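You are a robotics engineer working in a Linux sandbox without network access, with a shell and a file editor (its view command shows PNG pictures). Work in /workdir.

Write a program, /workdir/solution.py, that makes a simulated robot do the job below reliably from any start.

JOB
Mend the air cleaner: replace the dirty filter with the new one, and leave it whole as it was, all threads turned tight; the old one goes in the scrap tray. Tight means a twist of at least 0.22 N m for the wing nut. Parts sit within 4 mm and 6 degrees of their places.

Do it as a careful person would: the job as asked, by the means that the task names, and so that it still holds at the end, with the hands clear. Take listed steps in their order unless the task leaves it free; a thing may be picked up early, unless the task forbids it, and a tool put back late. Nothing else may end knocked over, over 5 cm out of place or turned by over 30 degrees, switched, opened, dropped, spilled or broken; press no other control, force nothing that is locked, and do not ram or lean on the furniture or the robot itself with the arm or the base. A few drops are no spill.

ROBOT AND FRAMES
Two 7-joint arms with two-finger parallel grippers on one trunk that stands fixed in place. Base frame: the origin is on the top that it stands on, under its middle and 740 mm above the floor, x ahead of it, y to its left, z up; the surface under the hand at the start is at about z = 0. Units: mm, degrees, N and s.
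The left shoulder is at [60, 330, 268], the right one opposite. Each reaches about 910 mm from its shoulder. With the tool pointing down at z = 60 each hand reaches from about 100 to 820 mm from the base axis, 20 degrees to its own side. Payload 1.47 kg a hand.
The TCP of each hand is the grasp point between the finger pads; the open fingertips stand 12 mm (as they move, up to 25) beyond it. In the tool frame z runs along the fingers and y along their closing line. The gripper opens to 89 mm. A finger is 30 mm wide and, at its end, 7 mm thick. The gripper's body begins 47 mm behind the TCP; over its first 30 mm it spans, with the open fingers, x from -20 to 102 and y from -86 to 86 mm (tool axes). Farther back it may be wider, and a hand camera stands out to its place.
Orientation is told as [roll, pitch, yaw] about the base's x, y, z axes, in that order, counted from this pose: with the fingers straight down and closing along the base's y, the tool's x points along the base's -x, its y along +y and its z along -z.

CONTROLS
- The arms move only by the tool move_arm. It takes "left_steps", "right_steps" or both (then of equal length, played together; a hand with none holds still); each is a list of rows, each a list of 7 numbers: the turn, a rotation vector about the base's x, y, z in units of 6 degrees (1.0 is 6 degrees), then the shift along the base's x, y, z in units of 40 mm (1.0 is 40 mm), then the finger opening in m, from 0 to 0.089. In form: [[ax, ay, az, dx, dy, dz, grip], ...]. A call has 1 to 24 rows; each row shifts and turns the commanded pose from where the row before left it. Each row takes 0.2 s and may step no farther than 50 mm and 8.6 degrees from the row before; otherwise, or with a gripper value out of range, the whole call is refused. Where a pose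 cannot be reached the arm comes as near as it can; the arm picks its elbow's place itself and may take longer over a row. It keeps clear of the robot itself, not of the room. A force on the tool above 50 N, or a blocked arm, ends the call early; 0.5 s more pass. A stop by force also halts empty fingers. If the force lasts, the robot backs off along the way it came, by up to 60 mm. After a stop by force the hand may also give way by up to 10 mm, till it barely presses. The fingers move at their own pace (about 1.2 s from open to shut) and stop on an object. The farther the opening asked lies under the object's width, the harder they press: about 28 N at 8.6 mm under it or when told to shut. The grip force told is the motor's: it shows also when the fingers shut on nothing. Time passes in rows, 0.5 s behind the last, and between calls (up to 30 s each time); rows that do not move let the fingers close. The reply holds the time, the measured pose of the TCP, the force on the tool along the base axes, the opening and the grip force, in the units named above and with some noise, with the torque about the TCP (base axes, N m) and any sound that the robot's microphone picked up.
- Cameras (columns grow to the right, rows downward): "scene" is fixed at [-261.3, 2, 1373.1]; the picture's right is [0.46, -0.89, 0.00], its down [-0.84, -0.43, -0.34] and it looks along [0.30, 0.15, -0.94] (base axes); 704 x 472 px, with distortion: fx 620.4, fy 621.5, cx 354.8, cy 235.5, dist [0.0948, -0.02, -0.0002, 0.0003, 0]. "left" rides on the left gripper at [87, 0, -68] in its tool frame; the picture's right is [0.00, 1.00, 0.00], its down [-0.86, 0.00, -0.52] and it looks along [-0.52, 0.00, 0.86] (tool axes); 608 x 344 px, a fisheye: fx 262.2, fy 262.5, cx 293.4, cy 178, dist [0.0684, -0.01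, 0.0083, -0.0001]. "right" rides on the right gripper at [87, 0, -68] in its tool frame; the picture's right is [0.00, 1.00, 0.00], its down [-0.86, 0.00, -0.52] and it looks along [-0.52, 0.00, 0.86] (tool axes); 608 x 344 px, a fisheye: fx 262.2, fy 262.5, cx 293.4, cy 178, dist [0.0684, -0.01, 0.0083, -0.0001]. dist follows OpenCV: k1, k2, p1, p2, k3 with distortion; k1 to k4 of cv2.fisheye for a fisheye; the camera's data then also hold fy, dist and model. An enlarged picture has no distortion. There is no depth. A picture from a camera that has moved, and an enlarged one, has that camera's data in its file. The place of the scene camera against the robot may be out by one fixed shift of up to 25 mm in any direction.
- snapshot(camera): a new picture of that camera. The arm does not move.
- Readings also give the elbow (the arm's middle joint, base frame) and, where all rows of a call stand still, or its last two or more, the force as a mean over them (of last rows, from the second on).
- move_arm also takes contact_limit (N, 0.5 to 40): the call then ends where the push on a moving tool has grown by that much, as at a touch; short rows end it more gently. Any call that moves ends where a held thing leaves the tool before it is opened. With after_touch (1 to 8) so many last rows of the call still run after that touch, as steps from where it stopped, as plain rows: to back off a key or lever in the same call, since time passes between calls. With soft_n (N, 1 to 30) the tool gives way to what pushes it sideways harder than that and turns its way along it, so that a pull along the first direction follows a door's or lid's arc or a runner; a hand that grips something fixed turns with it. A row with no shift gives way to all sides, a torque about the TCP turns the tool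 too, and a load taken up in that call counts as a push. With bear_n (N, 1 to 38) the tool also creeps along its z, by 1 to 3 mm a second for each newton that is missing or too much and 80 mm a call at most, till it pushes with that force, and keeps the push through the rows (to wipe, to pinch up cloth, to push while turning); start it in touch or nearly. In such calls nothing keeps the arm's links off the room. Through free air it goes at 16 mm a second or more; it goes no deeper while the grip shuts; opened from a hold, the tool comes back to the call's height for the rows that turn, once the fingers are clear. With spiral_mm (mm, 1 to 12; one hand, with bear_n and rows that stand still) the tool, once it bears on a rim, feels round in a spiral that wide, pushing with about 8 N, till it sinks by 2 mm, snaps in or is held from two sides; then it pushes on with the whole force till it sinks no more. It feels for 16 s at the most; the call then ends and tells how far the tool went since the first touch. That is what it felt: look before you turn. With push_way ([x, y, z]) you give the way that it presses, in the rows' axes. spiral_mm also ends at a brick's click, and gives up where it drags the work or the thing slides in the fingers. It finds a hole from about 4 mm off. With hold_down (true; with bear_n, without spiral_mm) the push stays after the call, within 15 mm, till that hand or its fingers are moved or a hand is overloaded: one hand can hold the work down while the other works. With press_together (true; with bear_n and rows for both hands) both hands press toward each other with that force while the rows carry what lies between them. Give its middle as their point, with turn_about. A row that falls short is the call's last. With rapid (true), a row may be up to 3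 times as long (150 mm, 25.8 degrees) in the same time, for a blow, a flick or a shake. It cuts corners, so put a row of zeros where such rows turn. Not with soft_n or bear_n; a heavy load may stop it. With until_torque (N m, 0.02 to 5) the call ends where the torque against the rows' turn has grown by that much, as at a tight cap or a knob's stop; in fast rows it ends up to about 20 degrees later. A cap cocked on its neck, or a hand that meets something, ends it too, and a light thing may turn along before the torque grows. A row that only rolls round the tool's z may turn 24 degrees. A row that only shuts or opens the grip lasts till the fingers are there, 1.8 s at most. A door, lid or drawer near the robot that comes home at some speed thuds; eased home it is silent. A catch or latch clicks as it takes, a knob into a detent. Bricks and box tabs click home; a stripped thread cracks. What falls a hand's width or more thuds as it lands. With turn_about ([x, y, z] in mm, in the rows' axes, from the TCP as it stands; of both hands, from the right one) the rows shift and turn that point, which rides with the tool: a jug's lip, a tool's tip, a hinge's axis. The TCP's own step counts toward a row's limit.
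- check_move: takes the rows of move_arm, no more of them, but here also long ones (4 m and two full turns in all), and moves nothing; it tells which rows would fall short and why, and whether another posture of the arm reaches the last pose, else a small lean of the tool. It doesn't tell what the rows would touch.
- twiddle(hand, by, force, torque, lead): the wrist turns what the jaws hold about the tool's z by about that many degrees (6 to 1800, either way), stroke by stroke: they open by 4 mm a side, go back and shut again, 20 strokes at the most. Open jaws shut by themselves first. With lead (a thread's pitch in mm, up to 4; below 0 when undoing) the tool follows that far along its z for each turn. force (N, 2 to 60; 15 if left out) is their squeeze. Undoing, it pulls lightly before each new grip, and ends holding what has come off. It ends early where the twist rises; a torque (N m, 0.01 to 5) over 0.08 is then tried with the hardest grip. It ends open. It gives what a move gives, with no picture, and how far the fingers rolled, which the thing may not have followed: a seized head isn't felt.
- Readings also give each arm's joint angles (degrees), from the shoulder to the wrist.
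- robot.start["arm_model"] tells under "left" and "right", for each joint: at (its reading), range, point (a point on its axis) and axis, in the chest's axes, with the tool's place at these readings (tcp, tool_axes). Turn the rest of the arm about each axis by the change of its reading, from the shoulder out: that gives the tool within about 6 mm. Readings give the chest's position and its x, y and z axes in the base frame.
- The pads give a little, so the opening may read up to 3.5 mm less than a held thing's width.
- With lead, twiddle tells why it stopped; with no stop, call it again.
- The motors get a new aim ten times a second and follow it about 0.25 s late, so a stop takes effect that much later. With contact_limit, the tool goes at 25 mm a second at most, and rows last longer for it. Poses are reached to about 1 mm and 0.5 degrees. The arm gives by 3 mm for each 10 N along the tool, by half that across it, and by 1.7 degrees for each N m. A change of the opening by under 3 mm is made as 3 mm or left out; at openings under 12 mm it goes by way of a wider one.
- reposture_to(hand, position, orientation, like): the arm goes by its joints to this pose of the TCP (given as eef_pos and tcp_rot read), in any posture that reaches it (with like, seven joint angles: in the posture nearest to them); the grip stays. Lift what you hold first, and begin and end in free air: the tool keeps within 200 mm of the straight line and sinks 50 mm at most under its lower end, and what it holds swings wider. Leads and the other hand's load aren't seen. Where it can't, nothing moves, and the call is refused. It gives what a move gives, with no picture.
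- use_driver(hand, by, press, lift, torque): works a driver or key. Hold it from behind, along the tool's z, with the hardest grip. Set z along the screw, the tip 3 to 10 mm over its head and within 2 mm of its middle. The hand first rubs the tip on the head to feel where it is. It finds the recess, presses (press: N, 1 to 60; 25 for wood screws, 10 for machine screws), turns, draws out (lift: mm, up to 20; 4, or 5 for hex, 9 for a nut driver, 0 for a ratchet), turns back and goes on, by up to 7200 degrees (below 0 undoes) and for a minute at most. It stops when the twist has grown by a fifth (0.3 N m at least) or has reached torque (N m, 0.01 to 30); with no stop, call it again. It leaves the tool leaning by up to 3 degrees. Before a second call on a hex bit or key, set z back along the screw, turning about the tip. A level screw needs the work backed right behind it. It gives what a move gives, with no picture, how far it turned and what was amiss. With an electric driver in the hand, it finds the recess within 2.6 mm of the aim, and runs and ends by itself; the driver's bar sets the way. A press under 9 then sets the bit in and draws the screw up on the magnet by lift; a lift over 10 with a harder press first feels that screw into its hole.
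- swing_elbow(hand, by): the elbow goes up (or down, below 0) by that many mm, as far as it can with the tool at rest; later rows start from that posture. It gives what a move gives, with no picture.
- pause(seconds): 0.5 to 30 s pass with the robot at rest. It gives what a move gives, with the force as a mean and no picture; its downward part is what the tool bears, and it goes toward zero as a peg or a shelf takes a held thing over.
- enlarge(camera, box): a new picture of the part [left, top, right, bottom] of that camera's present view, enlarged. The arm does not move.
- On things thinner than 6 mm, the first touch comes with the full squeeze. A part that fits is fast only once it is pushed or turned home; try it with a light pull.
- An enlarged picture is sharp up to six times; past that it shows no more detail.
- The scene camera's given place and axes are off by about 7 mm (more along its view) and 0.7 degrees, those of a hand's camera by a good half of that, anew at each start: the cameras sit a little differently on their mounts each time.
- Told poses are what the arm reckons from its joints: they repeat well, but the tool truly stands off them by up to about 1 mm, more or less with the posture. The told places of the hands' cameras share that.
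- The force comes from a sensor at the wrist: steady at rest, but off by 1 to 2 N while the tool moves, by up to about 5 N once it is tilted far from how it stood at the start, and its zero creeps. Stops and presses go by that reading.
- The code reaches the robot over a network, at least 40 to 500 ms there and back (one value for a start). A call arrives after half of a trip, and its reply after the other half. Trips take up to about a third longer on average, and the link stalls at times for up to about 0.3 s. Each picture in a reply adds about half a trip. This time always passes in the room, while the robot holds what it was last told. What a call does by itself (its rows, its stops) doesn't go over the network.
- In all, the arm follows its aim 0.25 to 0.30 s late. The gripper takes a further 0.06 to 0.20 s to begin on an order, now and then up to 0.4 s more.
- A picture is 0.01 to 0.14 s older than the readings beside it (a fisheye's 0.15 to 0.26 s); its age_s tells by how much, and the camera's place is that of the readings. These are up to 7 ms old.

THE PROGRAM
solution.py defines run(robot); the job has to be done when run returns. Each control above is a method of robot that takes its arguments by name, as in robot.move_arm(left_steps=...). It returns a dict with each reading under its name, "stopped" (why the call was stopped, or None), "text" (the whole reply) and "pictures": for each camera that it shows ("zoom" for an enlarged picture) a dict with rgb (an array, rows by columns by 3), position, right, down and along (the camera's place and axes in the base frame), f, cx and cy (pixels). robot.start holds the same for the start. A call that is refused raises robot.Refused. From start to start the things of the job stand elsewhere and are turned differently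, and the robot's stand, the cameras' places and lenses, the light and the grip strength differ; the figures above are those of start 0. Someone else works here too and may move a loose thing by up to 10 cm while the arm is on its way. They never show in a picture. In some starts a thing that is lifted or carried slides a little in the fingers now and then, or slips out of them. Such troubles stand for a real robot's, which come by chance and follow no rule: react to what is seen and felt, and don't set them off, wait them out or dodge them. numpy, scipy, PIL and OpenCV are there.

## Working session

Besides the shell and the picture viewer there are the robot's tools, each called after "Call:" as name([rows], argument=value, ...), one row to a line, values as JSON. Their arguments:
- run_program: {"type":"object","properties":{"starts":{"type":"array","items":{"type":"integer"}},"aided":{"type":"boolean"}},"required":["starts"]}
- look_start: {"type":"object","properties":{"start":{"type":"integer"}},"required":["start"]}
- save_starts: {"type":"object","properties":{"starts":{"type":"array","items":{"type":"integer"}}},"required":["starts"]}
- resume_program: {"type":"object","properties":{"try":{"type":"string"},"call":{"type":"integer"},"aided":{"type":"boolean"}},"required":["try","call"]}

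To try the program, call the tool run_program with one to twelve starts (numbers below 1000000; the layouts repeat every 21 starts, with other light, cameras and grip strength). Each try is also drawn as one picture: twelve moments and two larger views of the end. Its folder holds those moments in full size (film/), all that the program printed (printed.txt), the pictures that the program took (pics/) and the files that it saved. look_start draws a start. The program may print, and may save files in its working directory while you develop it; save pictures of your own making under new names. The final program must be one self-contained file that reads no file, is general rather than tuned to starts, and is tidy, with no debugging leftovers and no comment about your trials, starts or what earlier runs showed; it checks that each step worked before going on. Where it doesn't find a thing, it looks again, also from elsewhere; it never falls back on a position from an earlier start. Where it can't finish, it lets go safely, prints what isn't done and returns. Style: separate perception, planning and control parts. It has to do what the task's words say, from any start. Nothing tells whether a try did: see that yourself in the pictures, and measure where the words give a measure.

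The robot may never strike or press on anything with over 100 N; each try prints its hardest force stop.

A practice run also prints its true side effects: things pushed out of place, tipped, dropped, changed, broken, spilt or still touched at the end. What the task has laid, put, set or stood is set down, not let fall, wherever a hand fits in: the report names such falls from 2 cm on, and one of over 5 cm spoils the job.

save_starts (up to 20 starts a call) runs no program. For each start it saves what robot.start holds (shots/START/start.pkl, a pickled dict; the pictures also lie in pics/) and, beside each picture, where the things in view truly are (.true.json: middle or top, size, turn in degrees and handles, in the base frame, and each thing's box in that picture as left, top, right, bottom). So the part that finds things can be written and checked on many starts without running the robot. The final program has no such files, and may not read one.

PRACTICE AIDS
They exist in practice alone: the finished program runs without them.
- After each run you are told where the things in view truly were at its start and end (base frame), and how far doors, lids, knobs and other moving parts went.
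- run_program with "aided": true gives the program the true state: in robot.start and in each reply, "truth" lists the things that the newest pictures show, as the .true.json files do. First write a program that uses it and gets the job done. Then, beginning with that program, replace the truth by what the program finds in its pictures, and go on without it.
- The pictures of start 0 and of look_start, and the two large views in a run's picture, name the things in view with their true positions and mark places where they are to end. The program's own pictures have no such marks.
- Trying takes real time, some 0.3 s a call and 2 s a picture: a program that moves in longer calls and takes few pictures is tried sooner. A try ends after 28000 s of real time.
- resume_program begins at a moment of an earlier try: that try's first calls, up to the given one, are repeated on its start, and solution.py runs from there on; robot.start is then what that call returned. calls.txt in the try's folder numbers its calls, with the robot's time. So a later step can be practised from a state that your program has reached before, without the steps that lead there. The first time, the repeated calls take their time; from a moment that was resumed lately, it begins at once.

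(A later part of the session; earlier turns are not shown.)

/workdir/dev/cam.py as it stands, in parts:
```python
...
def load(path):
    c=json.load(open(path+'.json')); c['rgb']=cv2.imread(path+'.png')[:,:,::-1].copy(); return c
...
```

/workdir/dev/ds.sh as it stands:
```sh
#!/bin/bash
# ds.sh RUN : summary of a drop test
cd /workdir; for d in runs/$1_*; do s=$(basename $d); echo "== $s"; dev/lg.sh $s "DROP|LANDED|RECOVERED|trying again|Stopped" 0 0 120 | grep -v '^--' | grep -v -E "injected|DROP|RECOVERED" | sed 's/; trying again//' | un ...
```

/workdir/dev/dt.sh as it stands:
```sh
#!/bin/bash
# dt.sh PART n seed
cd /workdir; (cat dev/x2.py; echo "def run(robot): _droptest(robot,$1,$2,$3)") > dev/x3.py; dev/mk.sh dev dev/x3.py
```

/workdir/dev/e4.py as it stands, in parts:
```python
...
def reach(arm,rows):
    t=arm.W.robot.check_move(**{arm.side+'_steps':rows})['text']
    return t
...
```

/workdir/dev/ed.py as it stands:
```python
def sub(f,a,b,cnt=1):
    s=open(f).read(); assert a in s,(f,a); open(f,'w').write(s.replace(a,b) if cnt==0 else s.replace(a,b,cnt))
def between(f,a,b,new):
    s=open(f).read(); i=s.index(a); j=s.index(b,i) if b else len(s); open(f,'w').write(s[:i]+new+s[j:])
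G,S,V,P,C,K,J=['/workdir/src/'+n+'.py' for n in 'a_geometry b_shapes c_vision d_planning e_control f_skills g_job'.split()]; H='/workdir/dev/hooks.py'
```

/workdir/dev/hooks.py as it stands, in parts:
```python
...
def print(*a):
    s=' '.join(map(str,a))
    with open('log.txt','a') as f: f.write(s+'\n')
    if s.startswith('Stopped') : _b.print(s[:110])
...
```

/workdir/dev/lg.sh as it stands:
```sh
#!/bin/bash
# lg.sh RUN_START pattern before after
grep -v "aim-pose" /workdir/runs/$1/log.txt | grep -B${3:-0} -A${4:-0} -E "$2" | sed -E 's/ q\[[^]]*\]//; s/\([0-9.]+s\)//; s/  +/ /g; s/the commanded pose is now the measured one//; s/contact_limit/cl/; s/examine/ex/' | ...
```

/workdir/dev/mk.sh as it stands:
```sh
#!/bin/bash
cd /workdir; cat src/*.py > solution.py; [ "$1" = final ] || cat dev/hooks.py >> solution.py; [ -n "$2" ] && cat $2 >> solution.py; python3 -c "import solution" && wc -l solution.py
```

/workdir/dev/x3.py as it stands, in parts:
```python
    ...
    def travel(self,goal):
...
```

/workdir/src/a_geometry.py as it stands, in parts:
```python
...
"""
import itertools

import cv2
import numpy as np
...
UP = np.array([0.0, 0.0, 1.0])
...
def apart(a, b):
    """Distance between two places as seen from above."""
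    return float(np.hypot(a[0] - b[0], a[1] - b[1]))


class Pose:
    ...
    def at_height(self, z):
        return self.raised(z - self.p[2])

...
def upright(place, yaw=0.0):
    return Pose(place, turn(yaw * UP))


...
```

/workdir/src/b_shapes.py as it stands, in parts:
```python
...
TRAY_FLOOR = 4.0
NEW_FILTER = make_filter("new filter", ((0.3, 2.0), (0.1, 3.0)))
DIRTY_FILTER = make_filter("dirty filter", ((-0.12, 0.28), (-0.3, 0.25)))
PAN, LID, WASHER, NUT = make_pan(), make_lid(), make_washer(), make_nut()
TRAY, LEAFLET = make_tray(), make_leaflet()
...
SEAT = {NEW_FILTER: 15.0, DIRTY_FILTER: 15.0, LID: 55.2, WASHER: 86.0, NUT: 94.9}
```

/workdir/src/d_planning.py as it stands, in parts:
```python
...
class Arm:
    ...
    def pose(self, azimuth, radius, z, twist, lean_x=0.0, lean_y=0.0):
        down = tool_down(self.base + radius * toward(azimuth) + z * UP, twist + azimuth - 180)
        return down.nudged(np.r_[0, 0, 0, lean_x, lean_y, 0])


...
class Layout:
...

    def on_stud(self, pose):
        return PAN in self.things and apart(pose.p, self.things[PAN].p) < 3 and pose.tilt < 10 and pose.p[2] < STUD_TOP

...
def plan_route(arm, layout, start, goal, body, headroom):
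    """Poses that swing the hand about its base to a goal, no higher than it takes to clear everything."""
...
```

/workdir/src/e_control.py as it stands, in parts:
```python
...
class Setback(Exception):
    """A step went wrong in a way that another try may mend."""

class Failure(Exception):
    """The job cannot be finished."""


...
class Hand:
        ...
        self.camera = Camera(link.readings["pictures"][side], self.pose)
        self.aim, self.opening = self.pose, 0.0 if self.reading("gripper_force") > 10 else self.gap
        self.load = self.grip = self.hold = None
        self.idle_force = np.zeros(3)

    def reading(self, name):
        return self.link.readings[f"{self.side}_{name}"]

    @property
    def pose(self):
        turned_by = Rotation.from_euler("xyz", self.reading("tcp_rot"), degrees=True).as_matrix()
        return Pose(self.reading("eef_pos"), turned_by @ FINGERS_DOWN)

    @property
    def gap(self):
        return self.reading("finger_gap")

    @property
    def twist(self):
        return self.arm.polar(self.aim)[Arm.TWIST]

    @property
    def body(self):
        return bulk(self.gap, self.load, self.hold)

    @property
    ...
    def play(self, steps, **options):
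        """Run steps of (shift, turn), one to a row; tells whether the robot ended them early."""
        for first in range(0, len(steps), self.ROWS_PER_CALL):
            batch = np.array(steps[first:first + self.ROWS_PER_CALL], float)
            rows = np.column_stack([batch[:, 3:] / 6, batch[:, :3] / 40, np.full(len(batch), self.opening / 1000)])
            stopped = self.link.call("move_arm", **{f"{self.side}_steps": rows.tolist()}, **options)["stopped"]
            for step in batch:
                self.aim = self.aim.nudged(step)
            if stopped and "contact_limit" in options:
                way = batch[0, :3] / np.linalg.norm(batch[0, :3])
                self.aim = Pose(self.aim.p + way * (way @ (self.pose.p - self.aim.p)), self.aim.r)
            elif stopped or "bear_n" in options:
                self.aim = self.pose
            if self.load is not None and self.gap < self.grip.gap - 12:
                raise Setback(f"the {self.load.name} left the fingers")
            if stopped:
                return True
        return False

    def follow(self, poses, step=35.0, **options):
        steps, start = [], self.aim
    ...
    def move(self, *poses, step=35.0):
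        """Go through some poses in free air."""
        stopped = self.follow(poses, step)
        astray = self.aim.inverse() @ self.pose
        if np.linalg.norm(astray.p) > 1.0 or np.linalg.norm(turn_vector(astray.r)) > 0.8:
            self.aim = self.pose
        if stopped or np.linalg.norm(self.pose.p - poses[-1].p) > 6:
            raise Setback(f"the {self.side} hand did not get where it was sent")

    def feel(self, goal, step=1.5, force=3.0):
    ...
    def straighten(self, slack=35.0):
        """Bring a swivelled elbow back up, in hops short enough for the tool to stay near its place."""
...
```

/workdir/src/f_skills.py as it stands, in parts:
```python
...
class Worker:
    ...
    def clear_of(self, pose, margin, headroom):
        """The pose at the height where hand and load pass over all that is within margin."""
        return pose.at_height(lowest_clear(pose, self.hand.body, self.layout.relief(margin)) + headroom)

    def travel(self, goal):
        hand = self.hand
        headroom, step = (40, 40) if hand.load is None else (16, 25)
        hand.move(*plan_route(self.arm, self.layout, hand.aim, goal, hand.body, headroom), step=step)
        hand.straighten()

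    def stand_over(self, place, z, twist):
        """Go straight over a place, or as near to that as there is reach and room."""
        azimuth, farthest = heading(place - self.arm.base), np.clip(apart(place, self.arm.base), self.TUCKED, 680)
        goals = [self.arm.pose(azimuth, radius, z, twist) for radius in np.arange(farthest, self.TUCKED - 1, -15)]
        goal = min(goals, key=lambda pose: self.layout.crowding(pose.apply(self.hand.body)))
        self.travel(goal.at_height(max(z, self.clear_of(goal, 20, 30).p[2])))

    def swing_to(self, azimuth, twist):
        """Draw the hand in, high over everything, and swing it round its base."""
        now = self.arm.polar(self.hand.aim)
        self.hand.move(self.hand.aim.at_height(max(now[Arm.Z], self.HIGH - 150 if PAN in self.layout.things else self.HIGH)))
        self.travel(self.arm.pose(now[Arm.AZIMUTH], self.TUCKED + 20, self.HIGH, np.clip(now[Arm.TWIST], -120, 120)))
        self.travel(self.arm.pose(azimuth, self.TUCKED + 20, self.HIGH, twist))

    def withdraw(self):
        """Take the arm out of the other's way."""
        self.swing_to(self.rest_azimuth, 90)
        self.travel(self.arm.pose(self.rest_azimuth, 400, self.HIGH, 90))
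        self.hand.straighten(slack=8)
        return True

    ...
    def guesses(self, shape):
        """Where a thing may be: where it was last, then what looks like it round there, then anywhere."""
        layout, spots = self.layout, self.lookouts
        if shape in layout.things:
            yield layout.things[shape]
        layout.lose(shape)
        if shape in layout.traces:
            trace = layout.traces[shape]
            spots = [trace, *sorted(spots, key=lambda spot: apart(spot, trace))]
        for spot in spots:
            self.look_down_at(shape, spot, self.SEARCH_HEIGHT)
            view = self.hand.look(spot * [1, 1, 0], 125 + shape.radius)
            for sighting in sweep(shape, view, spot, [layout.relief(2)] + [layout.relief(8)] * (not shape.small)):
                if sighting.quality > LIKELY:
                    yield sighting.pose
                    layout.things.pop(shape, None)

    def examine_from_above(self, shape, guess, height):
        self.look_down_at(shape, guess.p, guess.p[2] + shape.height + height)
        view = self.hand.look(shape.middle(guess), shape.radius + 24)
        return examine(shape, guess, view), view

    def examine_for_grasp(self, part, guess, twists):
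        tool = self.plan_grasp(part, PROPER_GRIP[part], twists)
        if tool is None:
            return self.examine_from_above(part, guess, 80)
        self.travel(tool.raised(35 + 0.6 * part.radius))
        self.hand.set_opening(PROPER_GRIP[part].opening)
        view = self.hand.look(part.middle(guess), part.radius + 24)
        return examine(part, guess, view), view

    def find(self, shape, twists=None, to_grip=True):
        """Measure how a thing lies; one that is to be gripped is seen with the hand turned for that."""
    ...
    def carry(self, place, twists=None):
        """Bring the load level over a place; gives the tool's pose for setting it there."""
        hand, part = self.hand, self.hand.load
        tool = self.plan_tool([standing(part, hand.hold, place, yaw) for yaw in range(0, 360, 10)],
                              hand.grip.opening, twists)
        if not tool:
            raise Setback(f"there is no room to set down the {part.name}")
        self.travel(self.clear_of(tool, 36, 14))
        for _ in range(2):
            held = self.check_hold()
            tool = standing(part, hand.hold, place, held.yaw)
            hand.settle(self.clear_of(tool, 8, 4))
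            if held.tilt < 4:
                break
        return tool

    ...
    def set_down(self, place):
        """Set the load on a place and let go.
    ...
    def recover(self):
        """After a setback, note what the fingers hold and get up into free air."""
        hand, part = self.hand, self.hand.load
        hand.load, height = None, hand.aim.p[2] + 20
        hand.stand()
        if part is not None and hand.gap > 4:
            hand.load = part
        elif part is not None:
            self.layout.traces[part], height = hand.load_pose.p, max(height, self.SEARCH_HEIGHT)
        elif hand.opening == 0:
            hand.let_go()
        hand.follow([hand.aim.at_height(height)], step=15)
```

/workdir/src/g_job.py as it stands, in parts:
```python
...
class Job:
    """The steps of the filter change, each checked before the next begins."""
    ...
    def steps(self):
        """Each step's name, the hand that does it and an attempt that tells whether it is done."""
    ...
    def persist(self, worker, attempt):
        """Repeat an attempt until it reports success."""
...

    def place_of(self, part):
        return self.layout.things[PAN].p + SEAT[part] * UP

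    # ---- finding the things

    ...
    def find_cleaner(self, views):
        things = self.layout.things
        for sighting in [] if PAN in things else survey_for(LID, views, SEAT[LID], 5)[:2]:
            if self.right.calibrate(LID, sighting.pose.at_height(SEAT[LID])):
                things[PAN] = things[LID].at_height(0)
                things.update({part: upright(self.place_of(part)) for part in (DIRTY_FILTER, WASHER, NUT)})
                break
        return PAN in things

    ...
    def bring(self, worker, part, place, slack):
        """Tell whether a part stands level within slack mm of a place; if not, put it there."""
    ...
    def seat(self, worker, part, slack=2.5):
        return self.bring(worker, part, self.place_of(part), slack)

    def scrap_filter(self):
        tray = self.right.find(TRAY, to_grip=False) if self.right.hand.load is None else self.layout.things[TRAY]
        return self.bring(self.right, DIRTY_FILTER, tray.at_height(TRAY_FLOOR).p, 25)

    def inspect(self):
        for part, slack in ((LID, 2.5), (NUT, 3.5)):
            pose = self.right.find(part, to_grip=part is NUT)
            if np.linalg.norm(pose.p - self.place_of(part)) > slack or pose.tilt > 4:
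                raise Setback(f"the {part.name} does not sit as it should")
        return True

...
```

```bash
cd /workdir; cat > /tmp/e.py <<'E'
exec(open('/workdir/dev/ed.py').read())
sub(C,'''class Failure(Exception):''','''class OutOfReach(Setback):
    """The arm touched nothing, but could not get to a pose."""


class Failure(Exception):''')
sub(C,'''        if stopped or np.linalg.norm(self.pose.p - poses[-1].p) > 6:
            raise Setback(f"the {self.side} hand did not get where it was sent")
''','''        if stopped:
            raise Setback(f"the {self.side} hand was stopped on its way")
        if np.linalg.norm(self.pose.p - poses[-1].p) > 6:
            raise OutOfReach(f"the {self.side} hand did not get where it was sent")
''')
sub(G,"import itertools\n","import itertools\nfrom contextlib import suppress\n")
sub(K,'''        self.travel(goal.at_height(max(z, self.clear_of(goal, 20, 30).p[2])))
''','''        with suppress(OutOfReach):
            self.travel(goal.at_height(max(z, self.clear_of(goal, 20, 30).p[2])))
''')
sub(K,'''"""Where a thing may be: where it was last, then what looks like it round there, then anywhere."""''',
'''"""Where a thing may be: where it was, back on its seat, or what looks like it, the nearest first."""''')
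sub(K,'''            trace = layout.traces[shape]
''','''            trace = layout.traces[shape]
            if shape in SEAT and apart(trace, layout.seat(shape)) < 30:
                yield upright(layout.seat(shape))
                layout.things.pop(shape)
''')
sub(K,'''        if tool is None:
            return self.examine_from_above(part, guess, 80)
''','''        if tool is None or tool.tilt < 168:
            return self.examine_from_above(part, guess, 60 + part.radius)
''')
sub(P,'''    def on_stud(self, pose):''','''    def seat(self, part):
        """Where a part belongs in the cleaner."""
        return self.things[PAN].p + SEAT[part] * UP

    def on_stud(self, pose):''')
sub(J,'''    def place_of(self, part):
        return self.layout.things[PAN].p + SEAT[part] * UP

''','')
sub(J,"self.place_of(","self.layout.seat(",0)
between(J,"    def scrap_filter(self):","    def inspect(",'''    def scrap_filter(self):
        """If the filter could not be set down, it goes back so that the tray can be looked at afresh."""
        right = self.right
        if right.hand.load is not None:
            right.set_down(self.layout.seat(DIRTY_FILTER))
        return self.bring(right, DIRTY_FILTER, right.find(TRAY, to_grip=False).at_height(TRAY_FLOOR).p, 25)

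''')
sub(K,'''        hand.follow([hand.aim.at_height(height)], step=15)
''','''        hand.follow([hand.aim.at_height(height)], step=15)
        if height >= self.SEARCH_HEIGHT:
            hand.straighten(slack=15)
''')
E
python3 /tmp/e.py; dev/dt.sh DIRTY_FILTER 4 4
```

```text
1673 solution.py
```

Call:
run_program(starts=[15,16,17,18], aided=true)

```text
start 15: the program ran to its end; ended at 1034 s after 621 calls; force stops 0; side effects: none; picture: runs/030_start15/film.png
truly, at the start (base frame, mm): new filter middle [240.0, 544.0, 25.0], turned -96.0 degrees; air cleaner lid middle [157.0, 170.0, 71.0], turned -90.0 degrees; sealing washer middle [157.0, 170.0, 91.0], turned -90.0 degrees; wing nut middle [157.0, 170.0, 107.0], turned -90.0 degrees; cleaner scrap top [217.0, -110.0, 4.0], turned -90.0 degrees; air cleaner leaflet middle [527.0, 140.0, 133.0], turned -91.0 degrees; scrap tray middle [217.0, -110.0, 20.0], turned -90.0 degrees
truly, at the end (base frame, mm): new filter middle [240.0, 544.0, 25.0], turned -96.0 degrees; air cleaner lid middle [480.0, -231.0, 16.0], turned -151.0 degrees; sealing washer middle [302.0, 62.0, 5.0], turned -138.0 degrees; wing nut middle [310.0, 170.0, 12.0], turned 69.0 degrees; dirty filter middle [219.0, -122.0, 29.0], turned -27.0 degrees; cleaner scrap top [218.0, -124.0, 4.0], turned -88.0 degrees; scrap tray middle [218.0, -124.0, 20.0], turned -88.0 degrees; air cleaner leaflet middle [527.0, 140.0, 133.0], turned -91.0 degrees
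drops 7

start 16: the program ran to its end; ended at 1131 s after 612 calls; force stops 0; side effects: none; picture: runs/030_start16/film.png
truly, at the start (base frame, mm): new filter middle [251.0, 397.0, 25.0], turned -163.0 degrees; air cleaner lid middle [157.0, 170.0, 71.0], turned -90.0 degrees; sealing washer middle [157.0, 170.0, 91.0], turned -90.0 degrees; wing nut middle [157.0, 170.0, 107.0], turned -90.0 degrees; cleaner scrap top [217.0, -110.0, 4.0], turned -90.0 degrees; air cleaner leaflet middle [484.0, 178.0, 133.0], turned -92.0 degrees; scrap tray middle [217.0, -110.0, 20.0], turned -90.0 degrees
truly, at the end (base frame, mm): new filter middle [251.0, 397.0, 25.0], turned -163.0 degrees; air cleaner lid middle [481.0, -189.0, 16.0], turned -151.0 degrees; sealing washer middle [309.0, 71.0, 5.0], turned -116.0 degrees; wing nut middle [309.0, 171.0, 12.0], turned 70.0 degrees; dirty filter middle [220.0, -121.0, 29.0], turned -125.0 degrees; cleaner scrap top [217.0, -123.0, 4.0], turned -88.0 degrees; scrap tray middle [217.0, -123.0, 20.0], turned -88.0 degrees; air cleaner leaflet middle [484.0, 178.0, 133.0], turned -92.0 degrees
drops 8

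start 17: the program ran to its end; ended at 993 s after 605 calls; force stops 0; side effects: none; picture: runs/030_start17/film.png
truly, at the start (base frame, mm): new filter middle [237.0, 494.0, 25.0], turned -151.0 degrees; air cleaner lid middle [157.0, 170.0, 71.0], turned -90.0 degrees; sealing washer middle [157.0, 170.0, 91.0], turned -90.0 degrees; wing nut middle [157.0, 170.0, 107.0], turned -90.0 degrees; cleaner scrap top [217.0, -110.0, 4.0], turned -90.0 degrees; air cleaner leaflet middle [462.0, 61.0, 133.0], turned -89.0 degrees; scrap tray middle [217.0, -110.0, 20.0], turned -90.0 degrees
truly, at the end (base frame, mm): new filter middle [237.0, 494.0, 25.0], turned -151.0 degrees; air cleaner lid middle [410.0, -290.0, 16.0], turned -164.0 degrees; sealing washer middle [301.0, 60.0, 5.0], turned -135.0 degrees; wing nut middle [301.0, 171.0, 12.0], turned 68.0 degrees; dirty filter middle [220.0, -110.0, 29.0], turned -140.0 degrees; cleaner scrap top [217.0, -111.0, 4.0], turned -90.0 degrees; scrap tray middle [217.0, -111.0, 20.0], turned -90.0 degrees; air cleaner leaflet middle [462.0, 61.0, 133.0], turned -89.0 degrees
drops 8

start 18: the program ran to its end; ended at 1243 s after 614 calls; force stops 1, the hardest at 61 N; side effects: none; picture: runs/030_start18/film.png
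truly, at the start (base frame, mm): new filter middle [218.0, 493.0, 25.0], turned -34.0 degrees; air cleaner lid middle [157.0, 170.0, 71.0], turned -90.0 degrees; sealing washer middle [157.0, 170.0, 91.0], turned -90.0 degrees; wing nut middle [157.0, 170.0, 107.0], turned -90.0 degrees; cleaner scrap top [217.0, -110.0, 4.0], turned -90.0 degrees; air cleaner leaflet middle [515.0, 191.0, 133.0], turned -93.0 degrees; scrap tray middle [217.0, -110.0, 20.0], turned -90.0 degrees
truly, at the end (base frame, mm): new filter middle [218.0, 493.0, 25.0], turned -34.0 degrees; air cleaner lid middle [479.0, -179.0, 16.0], turned -146.0 degrees; sealing washer middle [299.0, 60.0, 5.0], turned -118.0 degrees; wing nut middle [310.0, 170.0, 12.0], turned -72.0 degrees; dirty filter middle [219.0, -113.0, 29.0], turned 84.0 degrees; cleaner scrap top [217.0, -113.0, 4.0], turned -90.0 degrees; scrap tray middle [217.0, -113.0, 20.0], turned -90.0 degrees; air cleaner leaflet middle [515.0, 191.0, 133.0], turned -93.0 degrees
drops 8
```

```bash
cd /workdir; dev/ds.sh 030; dev/dt.sh NEW_FILTER 4 5
```

```text
== 030_start15

L ([141, 49, 63], 38, -140, [-16, 142]);
L ([230, -59, 52], 20, -145, [-5, 109]);
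L ([219, -62, 52], 20, -138, [-5, 109]);the dirty filter left the fingers;
L ([219, -57, 53], 21, -66, [-3, 109]);
L ([221, -69, 50], 19, -125, [-4, 105]);
L ([161, 178, 45], 4, -74, [13, 78]);the fingers met something on their way round the dirty filter;
L ([249, 14, 53], 26, -66, [-8, 114]);
== 030_start16

L ([215, 13, 58], 32, -143, [-14, 131]);
L ([227, -55, 51], 19, -152, [-4, 105]);
L ([218, 13, 58], 31, -124, [-12, 128]);
L ([213, 66, 64], 39, -125, [-16, 144]);
L ([218, -93, 29], 0, -125, [4, 54]);
L ([191, -61, 50], 18, -56, [-4, 103]);
L ([211, 36, 76], 11, -64, [37, 116]);
L ([164, 52, 64], 40, -115, [-14, 141]);
== 030_start17

L ([224, -113, 29], 0, 93, [4, 54]);
L ([194, 63, 66], 43, 139, [-14, 146]);
L ([219, -51, 51], 20, 117, [-4, 106]);
L ([227, -45, 53], 21, 119, [-4, 110]);
L ([211, 17, 72], 13, 148, [25, 118]);
L ([228, -46, 52], 21, 125, [-5, 110]);
L ([223, -104, 29], 0, 137, [4, 54]);
L ([216, 63, 63], 38, 167, [-17, 143]);
== 030_start18

L ([220, -45, 52], 21, -90, [4, 101]);
L ([232, 66, 61], 36, -145, [0, 122]);
L ([229, 68, 62], 37, -153, [-6, 131]);the right hand was stopped on its way;
L ([228, -60, 50], 19, 177, [3, 97]);
L ([223, -115, 29], 0, 168, [4, 54]);
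L ([240, -127, 29], 0, 96, [4, 54]);
L ([219, -51, 52], 20, 76, [0, 104]);
L ([208, -90, 29], 0, 148, [4, 54]);
1673 solution.py
```

Call:
run_program(starts=[0,1,4,5], aided=true)

```text
start 0: the program ran to its end; ended at 1165 s after 634 calls; force stops 0; side effects: none; picture: runs/031_start0/film.png
truly, at the start (base frame, mm): new filter middle [114.0, 497.0, 25.0], turned -4.0 degrees; air cleaner lid middle [157.0, 170.0, 71.0], turned -90.0 degrees; sealing washer middle [157.0, 170.0, 91.0], turned -90.0 degrees; wing nut middle [157.0, 170.0, 107.0], turned -90.0 degrees; cleaner scrap top [217.0, -110.0, 4.0], turned -90.0 degrees; air cleaner leaflet middle [510.0, 110.0, 133.0], turned -88.0 degrees; scrap tray middle [217.0, -110.0, 20.0], turned -90.0 degrees
truly, at the end (base frame, mm): new filter middle [158.0, 169.0, 40.0], turned -127.0 degrees; air cleaner lid middle [470.0, -250.0, 16.0], turned -161.0 degrees; sealing washer middle [310.0, 72.0, 5.0], turned -117.0 degrees; wing nut middle [310.0, 172.0, 12.0], turned -70.0 degrees; dirty filter middle [218.0, -110.0, 29.0], turned -115.0 degrees; cleaner scrap top [217.0, -110.0, 4.0], turned -90.0 degrees; scrap tray middle [217.0, -110.0, 20.0], turned -90.0 degrees; air cleaner leaflet middle [510.0, 110.0, 133.0], turned -88.0 degrees
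drops 8

start 1: the program ran to its end; ended at 1087 s after 649 calls; force stops 0; side effects: none; picture: runs/031_start1/film.png
truly, at the start (base frame, mm): new filter middle [212.0, 502.0, 25.0], turned -59.0 degrees; air cleaner lid middle [157.0, 170.0, 71.0], turned -90.0 degrees; sealing washer middle [157.0, 170.0, 91.0], turned -90.0 degrees; wing nut middle [157.0, 170.0, 107.0], turned -90.0 degrees; cleaner scrap top [217.0, -110.0, 4.0], turned -90.0 degrees; air cleaner leaflet middle [462.0, 106.0, 133.0], turned -94.0 degrees
truly, at the end (base frame, mm): new filter middle [157.0, 169.0, 40.0], turned 9.0 degrees; air cleaner lid middle [451.0, -269.0, 16.0], turned -161.0 degrees; sealing washer middle [301.0, 70.0, 5.0], turned -108.0 degrees; wing nut middle [301.0, 173.0, 12.0], turned -85.0 degrees; dirty filter middle [217.0, -110.0, 29.0], turned -101.0 degrees; cleaner scrap top [217.0, -110.0, 4.0], turned -90.0 degrees; scrap tray middle [217.0, -110.0, 20.0], turned -90.0 degrees; air cleaner leaflet middle [462.0, 106.0, 133.0], turned -94.0 degrees
drops 8

start 4: the program ran to its end; ended at 1171 s after 623 calls; force stops 0; side effects: none; picture: runs/031_start4/film.png
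truly, at the start (base frame, mm): new filter middle [255.0, 440.0, 25.0], turned -24.0 degrees; air cleaner lid middle [157.0, 170.0, 71.0], turned -90.0 degrees; sealing washer middle [157.0, 170.0, 91.0], turned -90.0 degrees; wing nut middle [157.0, 170.0, 107.0], turned -90.0 degrees; cleaner scrap top [217.0, -110.0, 4.0], turned -90.0 degrees; air cleaner leaflet middle [461.0, 58.0, 133.0], turned -94.0 degrees; scrap tray middle [217.0, -110.0, 20.0], turned -90.0 degrees
truly, at the end (base frame, mm): new filter middle [157.0, 171.0, 40.0], turned -82.0 degrees; air cleaner lid middle [391.0, -300.0, 16.0], turned -160.0 degrees; sealing washer middle [300.0, 60.0, 5.0], turned -108.0 degrees; wing nut middle [300.0, 172.0, 12.0], turned 40.0 degrees; dirty filter middle [217.0, -108.0, 29.0], turned 163.0 degrees; cleaner scrap top [217.0, -110.0, 4.0], turned -90.0 degrees; scrap tray middle [217.0, -110.0, 20.0], turned -90.0 degrees; air cleaner leaflet middle [461.0, 58.0, 133.0], turned -94.0 degrees
drops 8

start 5: the program ran to its end; ended at 1078 s after 643 calls; force stops 0; side effects: none; picture: runs/031_start5/film.png
truly, at the start (base frame, mm): new filter middle [247.0, 454.0, 25.0], turned 68.0 degrees; air cleaner lid middle [157.0, 170.0, 71.0], turned -90.0 degrees; sealing washer middle [157.0, 170.0, 91.0], turned -90.0 degrees; wing nut middle [157.0, 170.0, 107.0], turned -90.0 degrees; cleaner scrap top [217.0, -110.0, 4.0], turned -90.0 degrees; air cleaner leaflet middle [462.0, 49.0, 133.0], turned -83.0 degrees; scrap tray middle [217.0, -110.0, 20.0], turned -90.0 degrees
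truly, at the end (base frame, mm): new filter middle [157.0, 169.0, 40.0], turned 8.0 degrees; air cleaner lid middle [391.0, -300.0, 16.0], turned -160.0 degrees; sealing washer middle [300.0, 61.0, 5.0], turned -135.0 degrees; wing nut middle [571.0, -321.0, 12.0], turned -168.0 degrees; dirty filter middle [217.0, -110.0, 29.0], turned -136.0 degrees; cleaner scrap top [217.0, -110.0, 4.0], turned -90.0 degrees; scrap tray middle [217.0, -110.0, 20.0], turned -90.0 degrees; air cleaner leaflet middle [462.0, 49.0, 133.0], turned -83.0 degrees
drops 8
```

```bash
cd /workdir; dev/ds.sh 031
```

```text
== 031_start0
the new filter left the fingers;
L ([242, 244, 66], 43, -98, [-17, 149]);
L ([244, 359, 25], 0, -81, [0, 50]);the fingers met something on their way round the new filter;
L ([122, 495, 25], 0, -24, [0, 50]);
L ([168, 164, 46], 5, -143, [13, 79]);
L ([193, 452, 25], 0, 9, [0, 50]);
L ([238, 250, 66], 42, -70, [-16, 148]);
L ([132, 493, 25], 0, 0, [0, 50]);
L ([223, 415, 25], 0, -37, [0, 50]);
== 031_start1

L ([170, 165, 46], 5, 175, [14, 79]);
L ([271, 369, 25], 0, -99, [0, 50]);
L ([165, 165, 45], 4, -150, [13, 78]);
L ([309, 199, 56], 29, -112, [-13, 125]);
L ([252, 443, 25], 0, 43, [0, 50]);
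L ([222, 494, 25], 0, 61, [0, 50]);the fingers met something on their way round the new filter;
L ([167, 165, 46], 5, -55, [13, 79]);
L ([248, 241, 65], 42, -18, [-19, 149]);
== 031_start4

L ([306, 297, 25], 0, -73, [0, 50]);
L ([161, 157, 46], 5, -45, [13, 80]);
L ([268, 407, 25], 0, -43, [0, 50]);
L ([259, 217, 67], 43, -88, [-16, 149]);
L ([289, 376, 25], 0, 14, [0, 50]);
L ([272, 388, 25], 0, 15, [0, 50]);
L ([274, 361, 25], 0, -5, [0, 50]);
L ([270, 398, 25], 0, 3, [0, 50]);
== 031_start5

L ([157, 169, 40], 0, -68, [15, 65]);
L ([274, 368, 25], 0, -3, [0, 50]);the fingers met something on their way round the new filter;
L ([269, 380, 25], 0, 1, [0, 50]);
L ([287, 307, 27], 2, -22, [0, 55]);
L ([259, 213, 67], 45, -54, [-13, 147]);
L ([254, 267, 59], 33, -3, [-15, 134]);
L ([264, 415, 25], 0, 23, [0, 50]);
L ([169, 165, 46], 5, -52, [13, 79]);
```

```bash
cd /workdir; grep -v aim-pose runs/030_start18/log.txt | grep -B14 -A8 "was stopped on its way" | cut -c1-290; for s in 0 1 5; do echo == $s; dev/lg.sh 031_start$s "fingers met" 5 4 160; done
```

```text
      #357 r 3  p[241.4, 112.8, 191.0] r[0.0, -0.5, -61.1] F[1.2, -0.4, 0.0] T0.01 g0.0 q[73, 4, -5, 118, 0, 58, -51] 
      #358 r 3  p[241.6, 113.3, 230.1] r[0.0, -0.5, -61.1] F[1.6, -0.6, -0.3] T0.0 g0.0 q[72, 2, -5, 114, 0, 64, -51] 
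      #359 r 17  p[192.3, 84.6, 229.9] r[-0.2, 0.0, -157.9] F[1.4, -0.3, 0.1] T0.0 g0.0 q[79, -7, -7, 124, -1, 62, 51] 
LANDED ([229.0, 68.0, 62.0], 37, -153.0, [-6.0, 131.0])
   @361 sweep dirty filter: [220.7  80.6  40.9] tilt 36.2 yaw 34 q 0.80 / [147.9 -34.9  89.8] tilt 59.9 yaw -91 q 0.51 (7.5s)  TRUE [229.0, 68.0, 62.0] z[-6.0, 131.0] tilt 37 yaw -153.0
      #362 r 2  p[221.1, 80.2, 220.7] r[-0.1, -0.1, -161.4] F[1.2, -0.3, 0.0] T0.01 g0.0 q[77, -5, -8, 124, -1, 61, 50] 
   @364 examine dirty filter: [220.5  80.8  41.4] tilt 36.5 yaw 34 q 0.78 (0.2s)  TRUE [229.0, 68.0, 62.0] z[-6.0, 131.0] tilt 37 yaw -153.0
      #365 r 14  p[299.1, 31.9, 79.8] r[-30.1, 21.4, -112.5] F[1.0, -0.1, -0.2] T0.07 g0.0 q[78, 10, -35, 138, 63, 49, -80] 
      #366 r REPOS  p[298.7, 31.9, 80.2] r[-30.1, 21.4, -112.6] F[0.9, -0.2, -0.1] T0.05 g0.0 q[54, 8, -11, 138, 59, 45, -77] 
      #367 r 1  p[298.6, 31.9, 80.1] r[-30.1, 21.4, -112.6] F[0.9, -0.1, -0.1] T0.07 g34.7 q[54, 9, -11, 138, 59, 45, -77] 
      #368 r 12 {'contact_limit': 4} p[289.1, 44.5, 57.6] r[-30.1, 21.3, -112.6] F[1.1, -0.1, -0.1] T0.08 g34.7 q[55, 12, -9, 137, 64, 43, -80] 
      #369 r 1  p[289.2, 44.4, 57.8] r[-30.1, 21.4, -112.7] F[1.1, 0.2, 0.4] T0.05 g24.2 q[55, 12, -9, 137, 64, 43, -80] 
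      #370 r 6 {'contact_limit': 12} p[289.2, 45.0, 78.1] r[-30.2, 21.4, -112.6] F[0.8, -0.1, -1.8] T0.06 g24.2 q[55, 9, -9, 138, 61, 44, -77] 
      #371 r 9  p[255.4, 90.9, 167.2] r[-4.5, 2.3, -124.5] F[3.7, -4.7, -1.8] T0.29 g25.0 q[66, 1, -2, 127, 6, 49, 4] stopped in row 8 (right hand): the force on the tool passed its limit at 61 N (the readings are from after the stop); the commanded pose is now the measured one
  the right hand was stopped on its way; trying again
      #372 r 3  p[255.7, 90.0, 167.7] r[-5.0, 2.7, -124.9] F[2.5, -2.8, -1.7] T0.16 g25.0 q[65, 1, -2, 128, 6, 48, 4] stops so far: 1, the hardest at 61 N
      #373 r 2  p[255.5, 90.9, 188.1] r[-5.5, 2.8, -125.0] F[1.2, -0.3, -1.5] T0.03 g25.0 q[65, -1, -2, 126, 6, 52, 4] stops so far: 1, the hardest at 61 N
      #374 r 5  p[201.4, 132.7, 174.6] r[-0.9, 1.0, -130.6] F[1.4, -0.5, -1.4] T0.01 g25.0 q[70, 5, 3, 120, 0, 53, 23] stops so far: 1, the hardest at 61 N
   @376 examine_held dirty filter: [147.6 154.6 111.7] tilt 22.8 yaw 8 q 0.82 (0.3s)  TRUE [152.0, 163.0, 135.0] z[75.0, 196.0] tilt 22 yaw -178.0
      #377 r 3  p[198.1, 127.8, 179.4] r[-3.4, 23.5, -131.3] F[1.1, -0.4, -1.7] T0.06 g25.0 q[69, -7, 5, 142, -16, 23, 38] stops so far: 1, the hardest at 61 N
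      #378 r 1  p[197.7, 128.8, 176.9] r[-3.4, 23.4, -131.3] F[1.0, -0.4, -1.5] T0.07 g25.0 q[69, -6, 5, 142, -16, 23, 39] stops so far: 1, the hardest at 61 N
      #379 r 1  p[197.5, 127.7, 173.9] r[-3.4, 23.4, -131.3] F[1.2, -0.4, -1.5] T0.1 g25.0 q[69, -6, 6, 142, -16, 22, 39] stops so far: 1, the hardest at 61 N
      #380 r 1  p[197.4, 127.5, 170.6] r[-3.4, 23.4, -131.3] F[1.1, -0.4, -1.4] T0.08 g25.0 q[69, -6, 6, 142, -17, 22, 39] stops so far: 1, the hardest at 61 N
== 0
 #380 l 1 p[300.0, 367.7, 131.9] r[-0.3, -0.2, -81.3] F[0.4, 0.2, 0.1] T-0.01 g34.8 
 @382 ex new filter: [243.7 360. 0.2] tilt 0.0 yaw 11 q 0.76 TRUE [244.0, 359.0, 25.0] z[0.0, 50.0] tilt 0 yaw -81.0
 #383 l 4 p[299.7, 371.7, 82.4] r[0.2, 0.1, -78.8] F[0.3, 0.1, 0.0] T-0.01 g34.8 
 #384 l 12 {'cl': 4} p[300.6, 371.9, 74.4] r[0.3, 0.2, -78.9] F[0.0, 0.7, 1.3] T0.01 g34.8 stopped in row 6 (left hand): the force on the tool changed by as muc
 #385 l 9 {'cl': 4} p[300.7, 371.7, 74.4] r[0.3, 0.2, -78.9] F[-0.3, 0.6, 1.5] T0.0 g34.8 stopped in row 3 (left hand): the force on the tool changed by as much
 the fingers met something on their way round the new filter; trying again
 #386 l 3 p[300.7, 371.7, 74.5] r[0.3, 0.2, -78.9] F[-0.4, 0.3, 1.4] T0.01 g34.8 
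 #387 l 2 p[300.1, 371.5, 93.7] r[0.3, 0.1, -78.9] F[0.2, 0.2, -0.1] T-0.01 g34.8 
 #388 l 1 p[299.7, 371.4, 131.2] r[0.4, 0.1, -78.9] F[0.1, 0.3, -0.3] T-0.01 g34.8 
 @390 ex new filter: [248.5 374.3 0.6] tilt 0.0 yaw 12 q 0.07 TRUE [298.0, 346.0, 25.0] z[0.0, 50.0] tilt 0 yaw -81.0
== 1
 #526 l 1 p[249.7, 544.0, 129.9] r[0.0, -0.1, -29.8] F[-0.2, -0.5, 0.1] T-0.01 g35.0 
 @528 ex new filter: [222.2 494.5 0.3] tilt 0.0 yaw -1 q 0.76 TRUE [222.0, 494.0, 25.0] z[0.0, 50.0] tilt 0 yaw 61.0
 #529 l 4 p[251.8, 543.7, 82.5] r[-0.2, -0.2, -31.2] F[-0.2, 0.0, -0.2] T-0.01 g35.0 
 #530 l 12 {'cl': 4} p[251.8, 544.2, 74.5] r[-0.2, -0.1, -31.2] F[-0.2, -0.1, 0.5] T-0.01 g35.0 stopped in row 5 (left hand): the force on the tool changed by a
 #531 l 9 {'cl': 4} p[251.8, 544.1, 74.5] r[-0.2, -0.1, -31.2] F[-0.1, -0.3, 0.3] T-0.01 g35.0 stopped in row 2 (left hand): the force on the tool changed by as
 the fingers met something on their way round the new filter; trying again
 #532 l 3 p[251.8, 544.0, 74.5] r[-0.2, -0.1, -31.2] F[-0.2, 0.1, 0.2] T-0.01 g35.0 
 #533 l 2 p[251.4, 543.3, 94.4] r[-0.1, -0.1, -31.2] F[-0.3, -0.5, -0.4] T-0.01 g35.0 
 #534 l 1 p[251.5, 543.5, 131.3] r[0.0, -0.2, -31.2] F[0.2, -0.4, -0.3] T-0.01 g35.0 
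 @536 ex new filter: [231.6 482.3 1. ] tilt 0.0 yaw -2 q 0.04 TRUE [284.0, 552.0, 25.0] z[0.0, 50.0] tilt 0 yaw 61.0
== 5
 #363 l 1 p[327.0, 386.9, 131.0] r[0.0, -0.1, -69.6] F[0.8, 0.1, 1.2] T-0.01 g34.8 
 @365 ex new filter: [273.8 368.1 0. ] tilt 0.0 yaw -1 q 0.74 TRUE [274.0, 368.0, 25.0] z[0.0, 50.0] tilt 0 yaw -3.0
 #366 l 4 p[327.7, 386.5, 81.9] r[-0.2, -0.1, -71.4] F[0.8, -0.1, 1.6] T-0.01 g34.8 
 #367 l 12 {'cl': 4} p[328.4, 386.3, 74.8] r[-0.2, -0.1, -71.3] F[0.1, -0.4, 2.2] T-0.01 g35.1 stopped in row 5 (left hand): the force on the tool changed by as
 #368 l 9 {'cl': 4} p[328.6, 386.4, 74.8] r[-0.2, -0.1, -71.3] F[0.2, -0.1, 1.4] T-0.01 g34.8 stopped in row 2 (left hand): the force on the tool changed by as 
 the fingers met something on their way round the new filter; trying again
 #369 l 3 p[328.6, 386.4, 74.8] r[-0.1, -0.1, -71.3] F[0.3, 0.0, 1.3] T-0.01 g34.8 
 #370 l 2 p[328.0, 386.1, 95.0] r[0.0, -0.1, -71.3] F[0.7, 0.1, 0.9] T-0.02 g34.8 
 #371 l 1 p[327.4, 386.5, 130.6] r[0.0, -0.1, -71.3] F[0.7, 0.2, 1.2] T-0.01 g34.8 
 @373 ex new filter: [264.1 354.7 6.9] tilt 0.0 yaw 18 q 0.04 TRUE [350.0, 374.0, 25.0] z[0.0, 50.0] tilt 0 yaw -6.0
```

```bash
cd /workdir; cat > /tmp/e.py <<'E'
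exec(open('/workdir/dev/ed.py').read())
sub(K,'''    def travel(self, goal):
        hand = self.hand
        headroom, step = (40, 40) if hand.load is None else (16, 25)
        hand.move(*plan_route(self.arm, self.layout, hand.aim, goal, hand.body, headroom), step=step)
''','''    @property
    def headroom(self):
        """A load is carried low, but high enough that it may slide in the fingers."""
        return 40 if self.hand.load is None else 16 if self.hand.load.small else 30

    def travel(self, goal):
        hand = self.hand
        route = plan_route(self.arm, self.layout, hand.aim, goal, hand.body, self.headroom)
        hand.move(*route, step=40 if hand.load is None else 25)
''')
sub(K,"self.travel(self.clear_of(tool, 36, 14))","self.travel(self.clear_of(tool, 36, self.headroom))")
E
python3 /tmp/e.py; cat > dev/x4.py <<'E'


def run(robot):
    global sweep
    job=Job(robot); steps=job.steps()
    for name,worker,attempt in steps[:2]: job.persist(worker,attempt)
    sweep=lambda *a: []
    lay=job.layout
    for w,shape in ((job.right,WASHER),(job.left,NEW_FILTER)):
        if w is job.left:
            job.right.withdraw(); w.swing_to(45,90)
        keep=lay.things.pop(shape); lay.traces[shape]=np.array([300.,200,0])
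        try: w.find(shape)
        except (Failure,Setback) as e: _b.print(e)
    job.left.withdraw()
E
dev/mk.sh dev dev/x4.py
```

```text
1646 solution.py
```

Call:
run_program(starts=[5,13,14,7], aided=true)

```text
start 5: the program ran to its end; ended at 281 s after 164 calls; force stops 0; side effects: none; picture: runs/032_start5/film.png
truly, at the start (base frame, mm): new filter middle [247.0, 454.0, 25.0], turned 68.0 degrees; air cleaner lid middle [157.0, 170.0, 71.0], turned -90.0 degrees; sealing washer middle [157.0, 170.0, 91.0], turned -90.0 degrees; wing nut middle [157.0, 170.0, 107.0], turned -90.0 degrees; cleaner scrap top [217.0, -110.0, 4.0], turned -90.0 degrees; air cleaner leaflet middle [462.0, 49.0, 133.0], turned -83.0 degrees; scrap tray middle [217.0, -110.0, 20.0], turned -90.0 degrees
truly, at the end (base frame, mm): new filter middle [247.0, 454.0, 25.0], turned 68.0 degrees; air cleaner lid middle [157.0, 170.0, 71.0], turned -90.0 degrees; sealing washer middle [157.0, 170.0, 91.0], turned -90.0 degrees; wing nut middle [157.0, 170.0, 107.0], turned -90.0 degrees; cleaner scrap top [217.0, -110.0, 4.0], turned -90.0 degrees
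the washer is nowhere to be seen
the new filter is nowhere to be seen

start 13: the program ran to its end; ended at 323 s after 165 calls; force stops 0; side effects: none; picture: runs/032_start13/film.png
truly, at the start (base frame, mm): new filter middle [230.0, 465.0, 25.0], turned -79.0 degrees; air cleaner lid middle [157.0, 170.0, 71.0], turned -90.0 degrees; sealing washer middle [157.0, 170.0, 91.0], turned -90.0 degrees; wing nut middle [157.0, 170.0, 107.0], turned -90.0 degrees; cleaner scrap top [217.0, -110.0, 4.0], turned -90.0 degrees; air cleaner leaflet middle [464.0, 257.0, 133.0], turned -100.0 degrees; scrap tray middle [217.0, -110.0, 20.0], turned -90.0 degrees
truly, at the end (base frame, mm): new filter middle [230.0, 465.0, 25.0], turned -79.0 degrees; air cleaner lid middle [157.0, 170.0, 71.0], turned -90.0 degrees; sealing washer middle [157.0, 170.0, 91.0], turned -90.0 degrees; wing nut middle [157.0, 170.0, 107.0], turned -90.0 degrees; cleaner scrap top [217.0, -110.0, 4.0], turned -90.0 degrees
the washer is nowhere to be seen
the new filter is nowhere to be seen

start 14: the program ran to its end; ended at 340 s after 165 calls; force stops 0; side effects: none; picture: runs/032_start14/film.png
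truly, at the start (base frame, mm): new filter middle [202.0, 429.0, 25.0], turned 6.0 degrees; air cleaner lid middle [157.0, 170.0, 71.0], turned -90.0 degrees; sealing washer middle [157.0, 170.0, 91.0], turned -90.0 degrees; wing nut middle [157.0, 170.0, 107.0], turned -90.0 degrees; cleaner scrap top [217.0, -110.0, 4.0], turned -90.0 degrees; air cleaner leaflet middle [457.0, 212.0, 133.0], turned -94.0 degrees; scrap tray middle [217.0, -110.0, 20.0], turned -90.0 degrees
truly, at the end (base frame, mm): new filter middle [202.0, 429.0, 25.0], turned 6.0 degrees; air cleaner lid middle [157.0, 170.0, 71.0], turned -90.0 degrees; sealing washer middle [157.0, 170.0, 91.0], turned -90.0 degrees; wing nut middle [157.0, 170.0, 107.0], turned -90.0 degrees; cleaner scrap top [217.0, -110.0, 4.0], turned -90.0 degrees
the washer is nowhere to be seen
the new filter is nowhere to be seen

start 7: the program ran to its end; ended at 281 s after 162 calls; force stops 0; side effects: none; picture: runs/032_start7/film.png
truly, at the start (base frame, mm): new filter middle [172.0, 553.0, 25.0], turned -50.0 degrees; air cleaner lid middle [157.0, 170.0, 71.0], turned -90.0 degrees; sealing washer middle [157.0, 170.0, 91.0], turned -90.0 degrees; wing nut middle [157.0, 170.0, 107.0], turned -90.0 degrees; cleaner scrap top [217.0, -110.0, 4.0], turned -90.0 degrees; air cleaner leaflet middle [505.0, 228.0, 133.0], turned -88.0 degrees; scrap tray middle [217.0, -110.0, 20.0], turned -90.0 degrees
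truly, at the end (base frame, mm): new filter middle [172.0, 553.0, 25.0], turned -50.0 degrees; air cleaner lid middle [157.0, 170.0, 71.0], turned -90.0 degrees; sealing washer middle [157.0, 170.0, 91.0], turned -90.0 degrees; wing nut middle [157.0, 170.0, 107.0], turned -90.0 degrees; cleaner scrap top [217.0, -110.0, 4.0], turned -90.0 degrees
the washer is nowhere to be seen
the new filter is nowhere to be seen
```

```bash
cd /workdir; grep -c "out of reach" runs/032*/log.txt; grep -h "out of reach" runs/032*/log.txt | sed -E 's/ r\[.* g[0-9.]+//; s/out of reach, approached as far as the arm can//' | cut -c1-220; python3 - <<'E'
import re,glob,numpy as np
for f in sorted(glob.glob('/workdir/runs/032*/log.txt')):
    F=[np.linalg.norm(eval(m)) for m in re.findall(r' F(\[[^]]*\])',open(f).read())]; print(f,max(F))
E
```

```text
runs/032_start13/log.txt:0
runs/032_start14/log.txt:0
runs/032_start5/log.txt:0
runs/032_start7/log.txt:0
/workdir/runs/032_start13/log.txt 0.8774964387392122
/workdir/runs/032_start14/log.txt 0.938083151964686
/workdir/runs/032_start5/log.txt 1.5297058540778354
/workdir/runs/032_start7/log.txt 0.7348469228349533
```

```bash
cd /workdir; cp -r src /tmp/src_v2; dev/mk.sh; cat > dev/js.sh <<'E'
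#!/bin/bash
# js.sh RUN : summary of normal jobs
cd /workdir; for d in runs/$1_*; do echo "$(basename $d): $(grep -c '^Done' $d/log.txt) steps; $(grep -E 'trying again|takes|Stopped|out of reach' $d/log.txt | sed -E 's/; trying again//; s/^ +//; s/^#([0-9]+).*out of reach.*/reach#\1/' | uniq -c | sed -E 's/^ +1 //; s/^ +//' | tr '\n' ';')"; done
E
chmod +x dev/js.sh
```

```text
1631 solution.py
```

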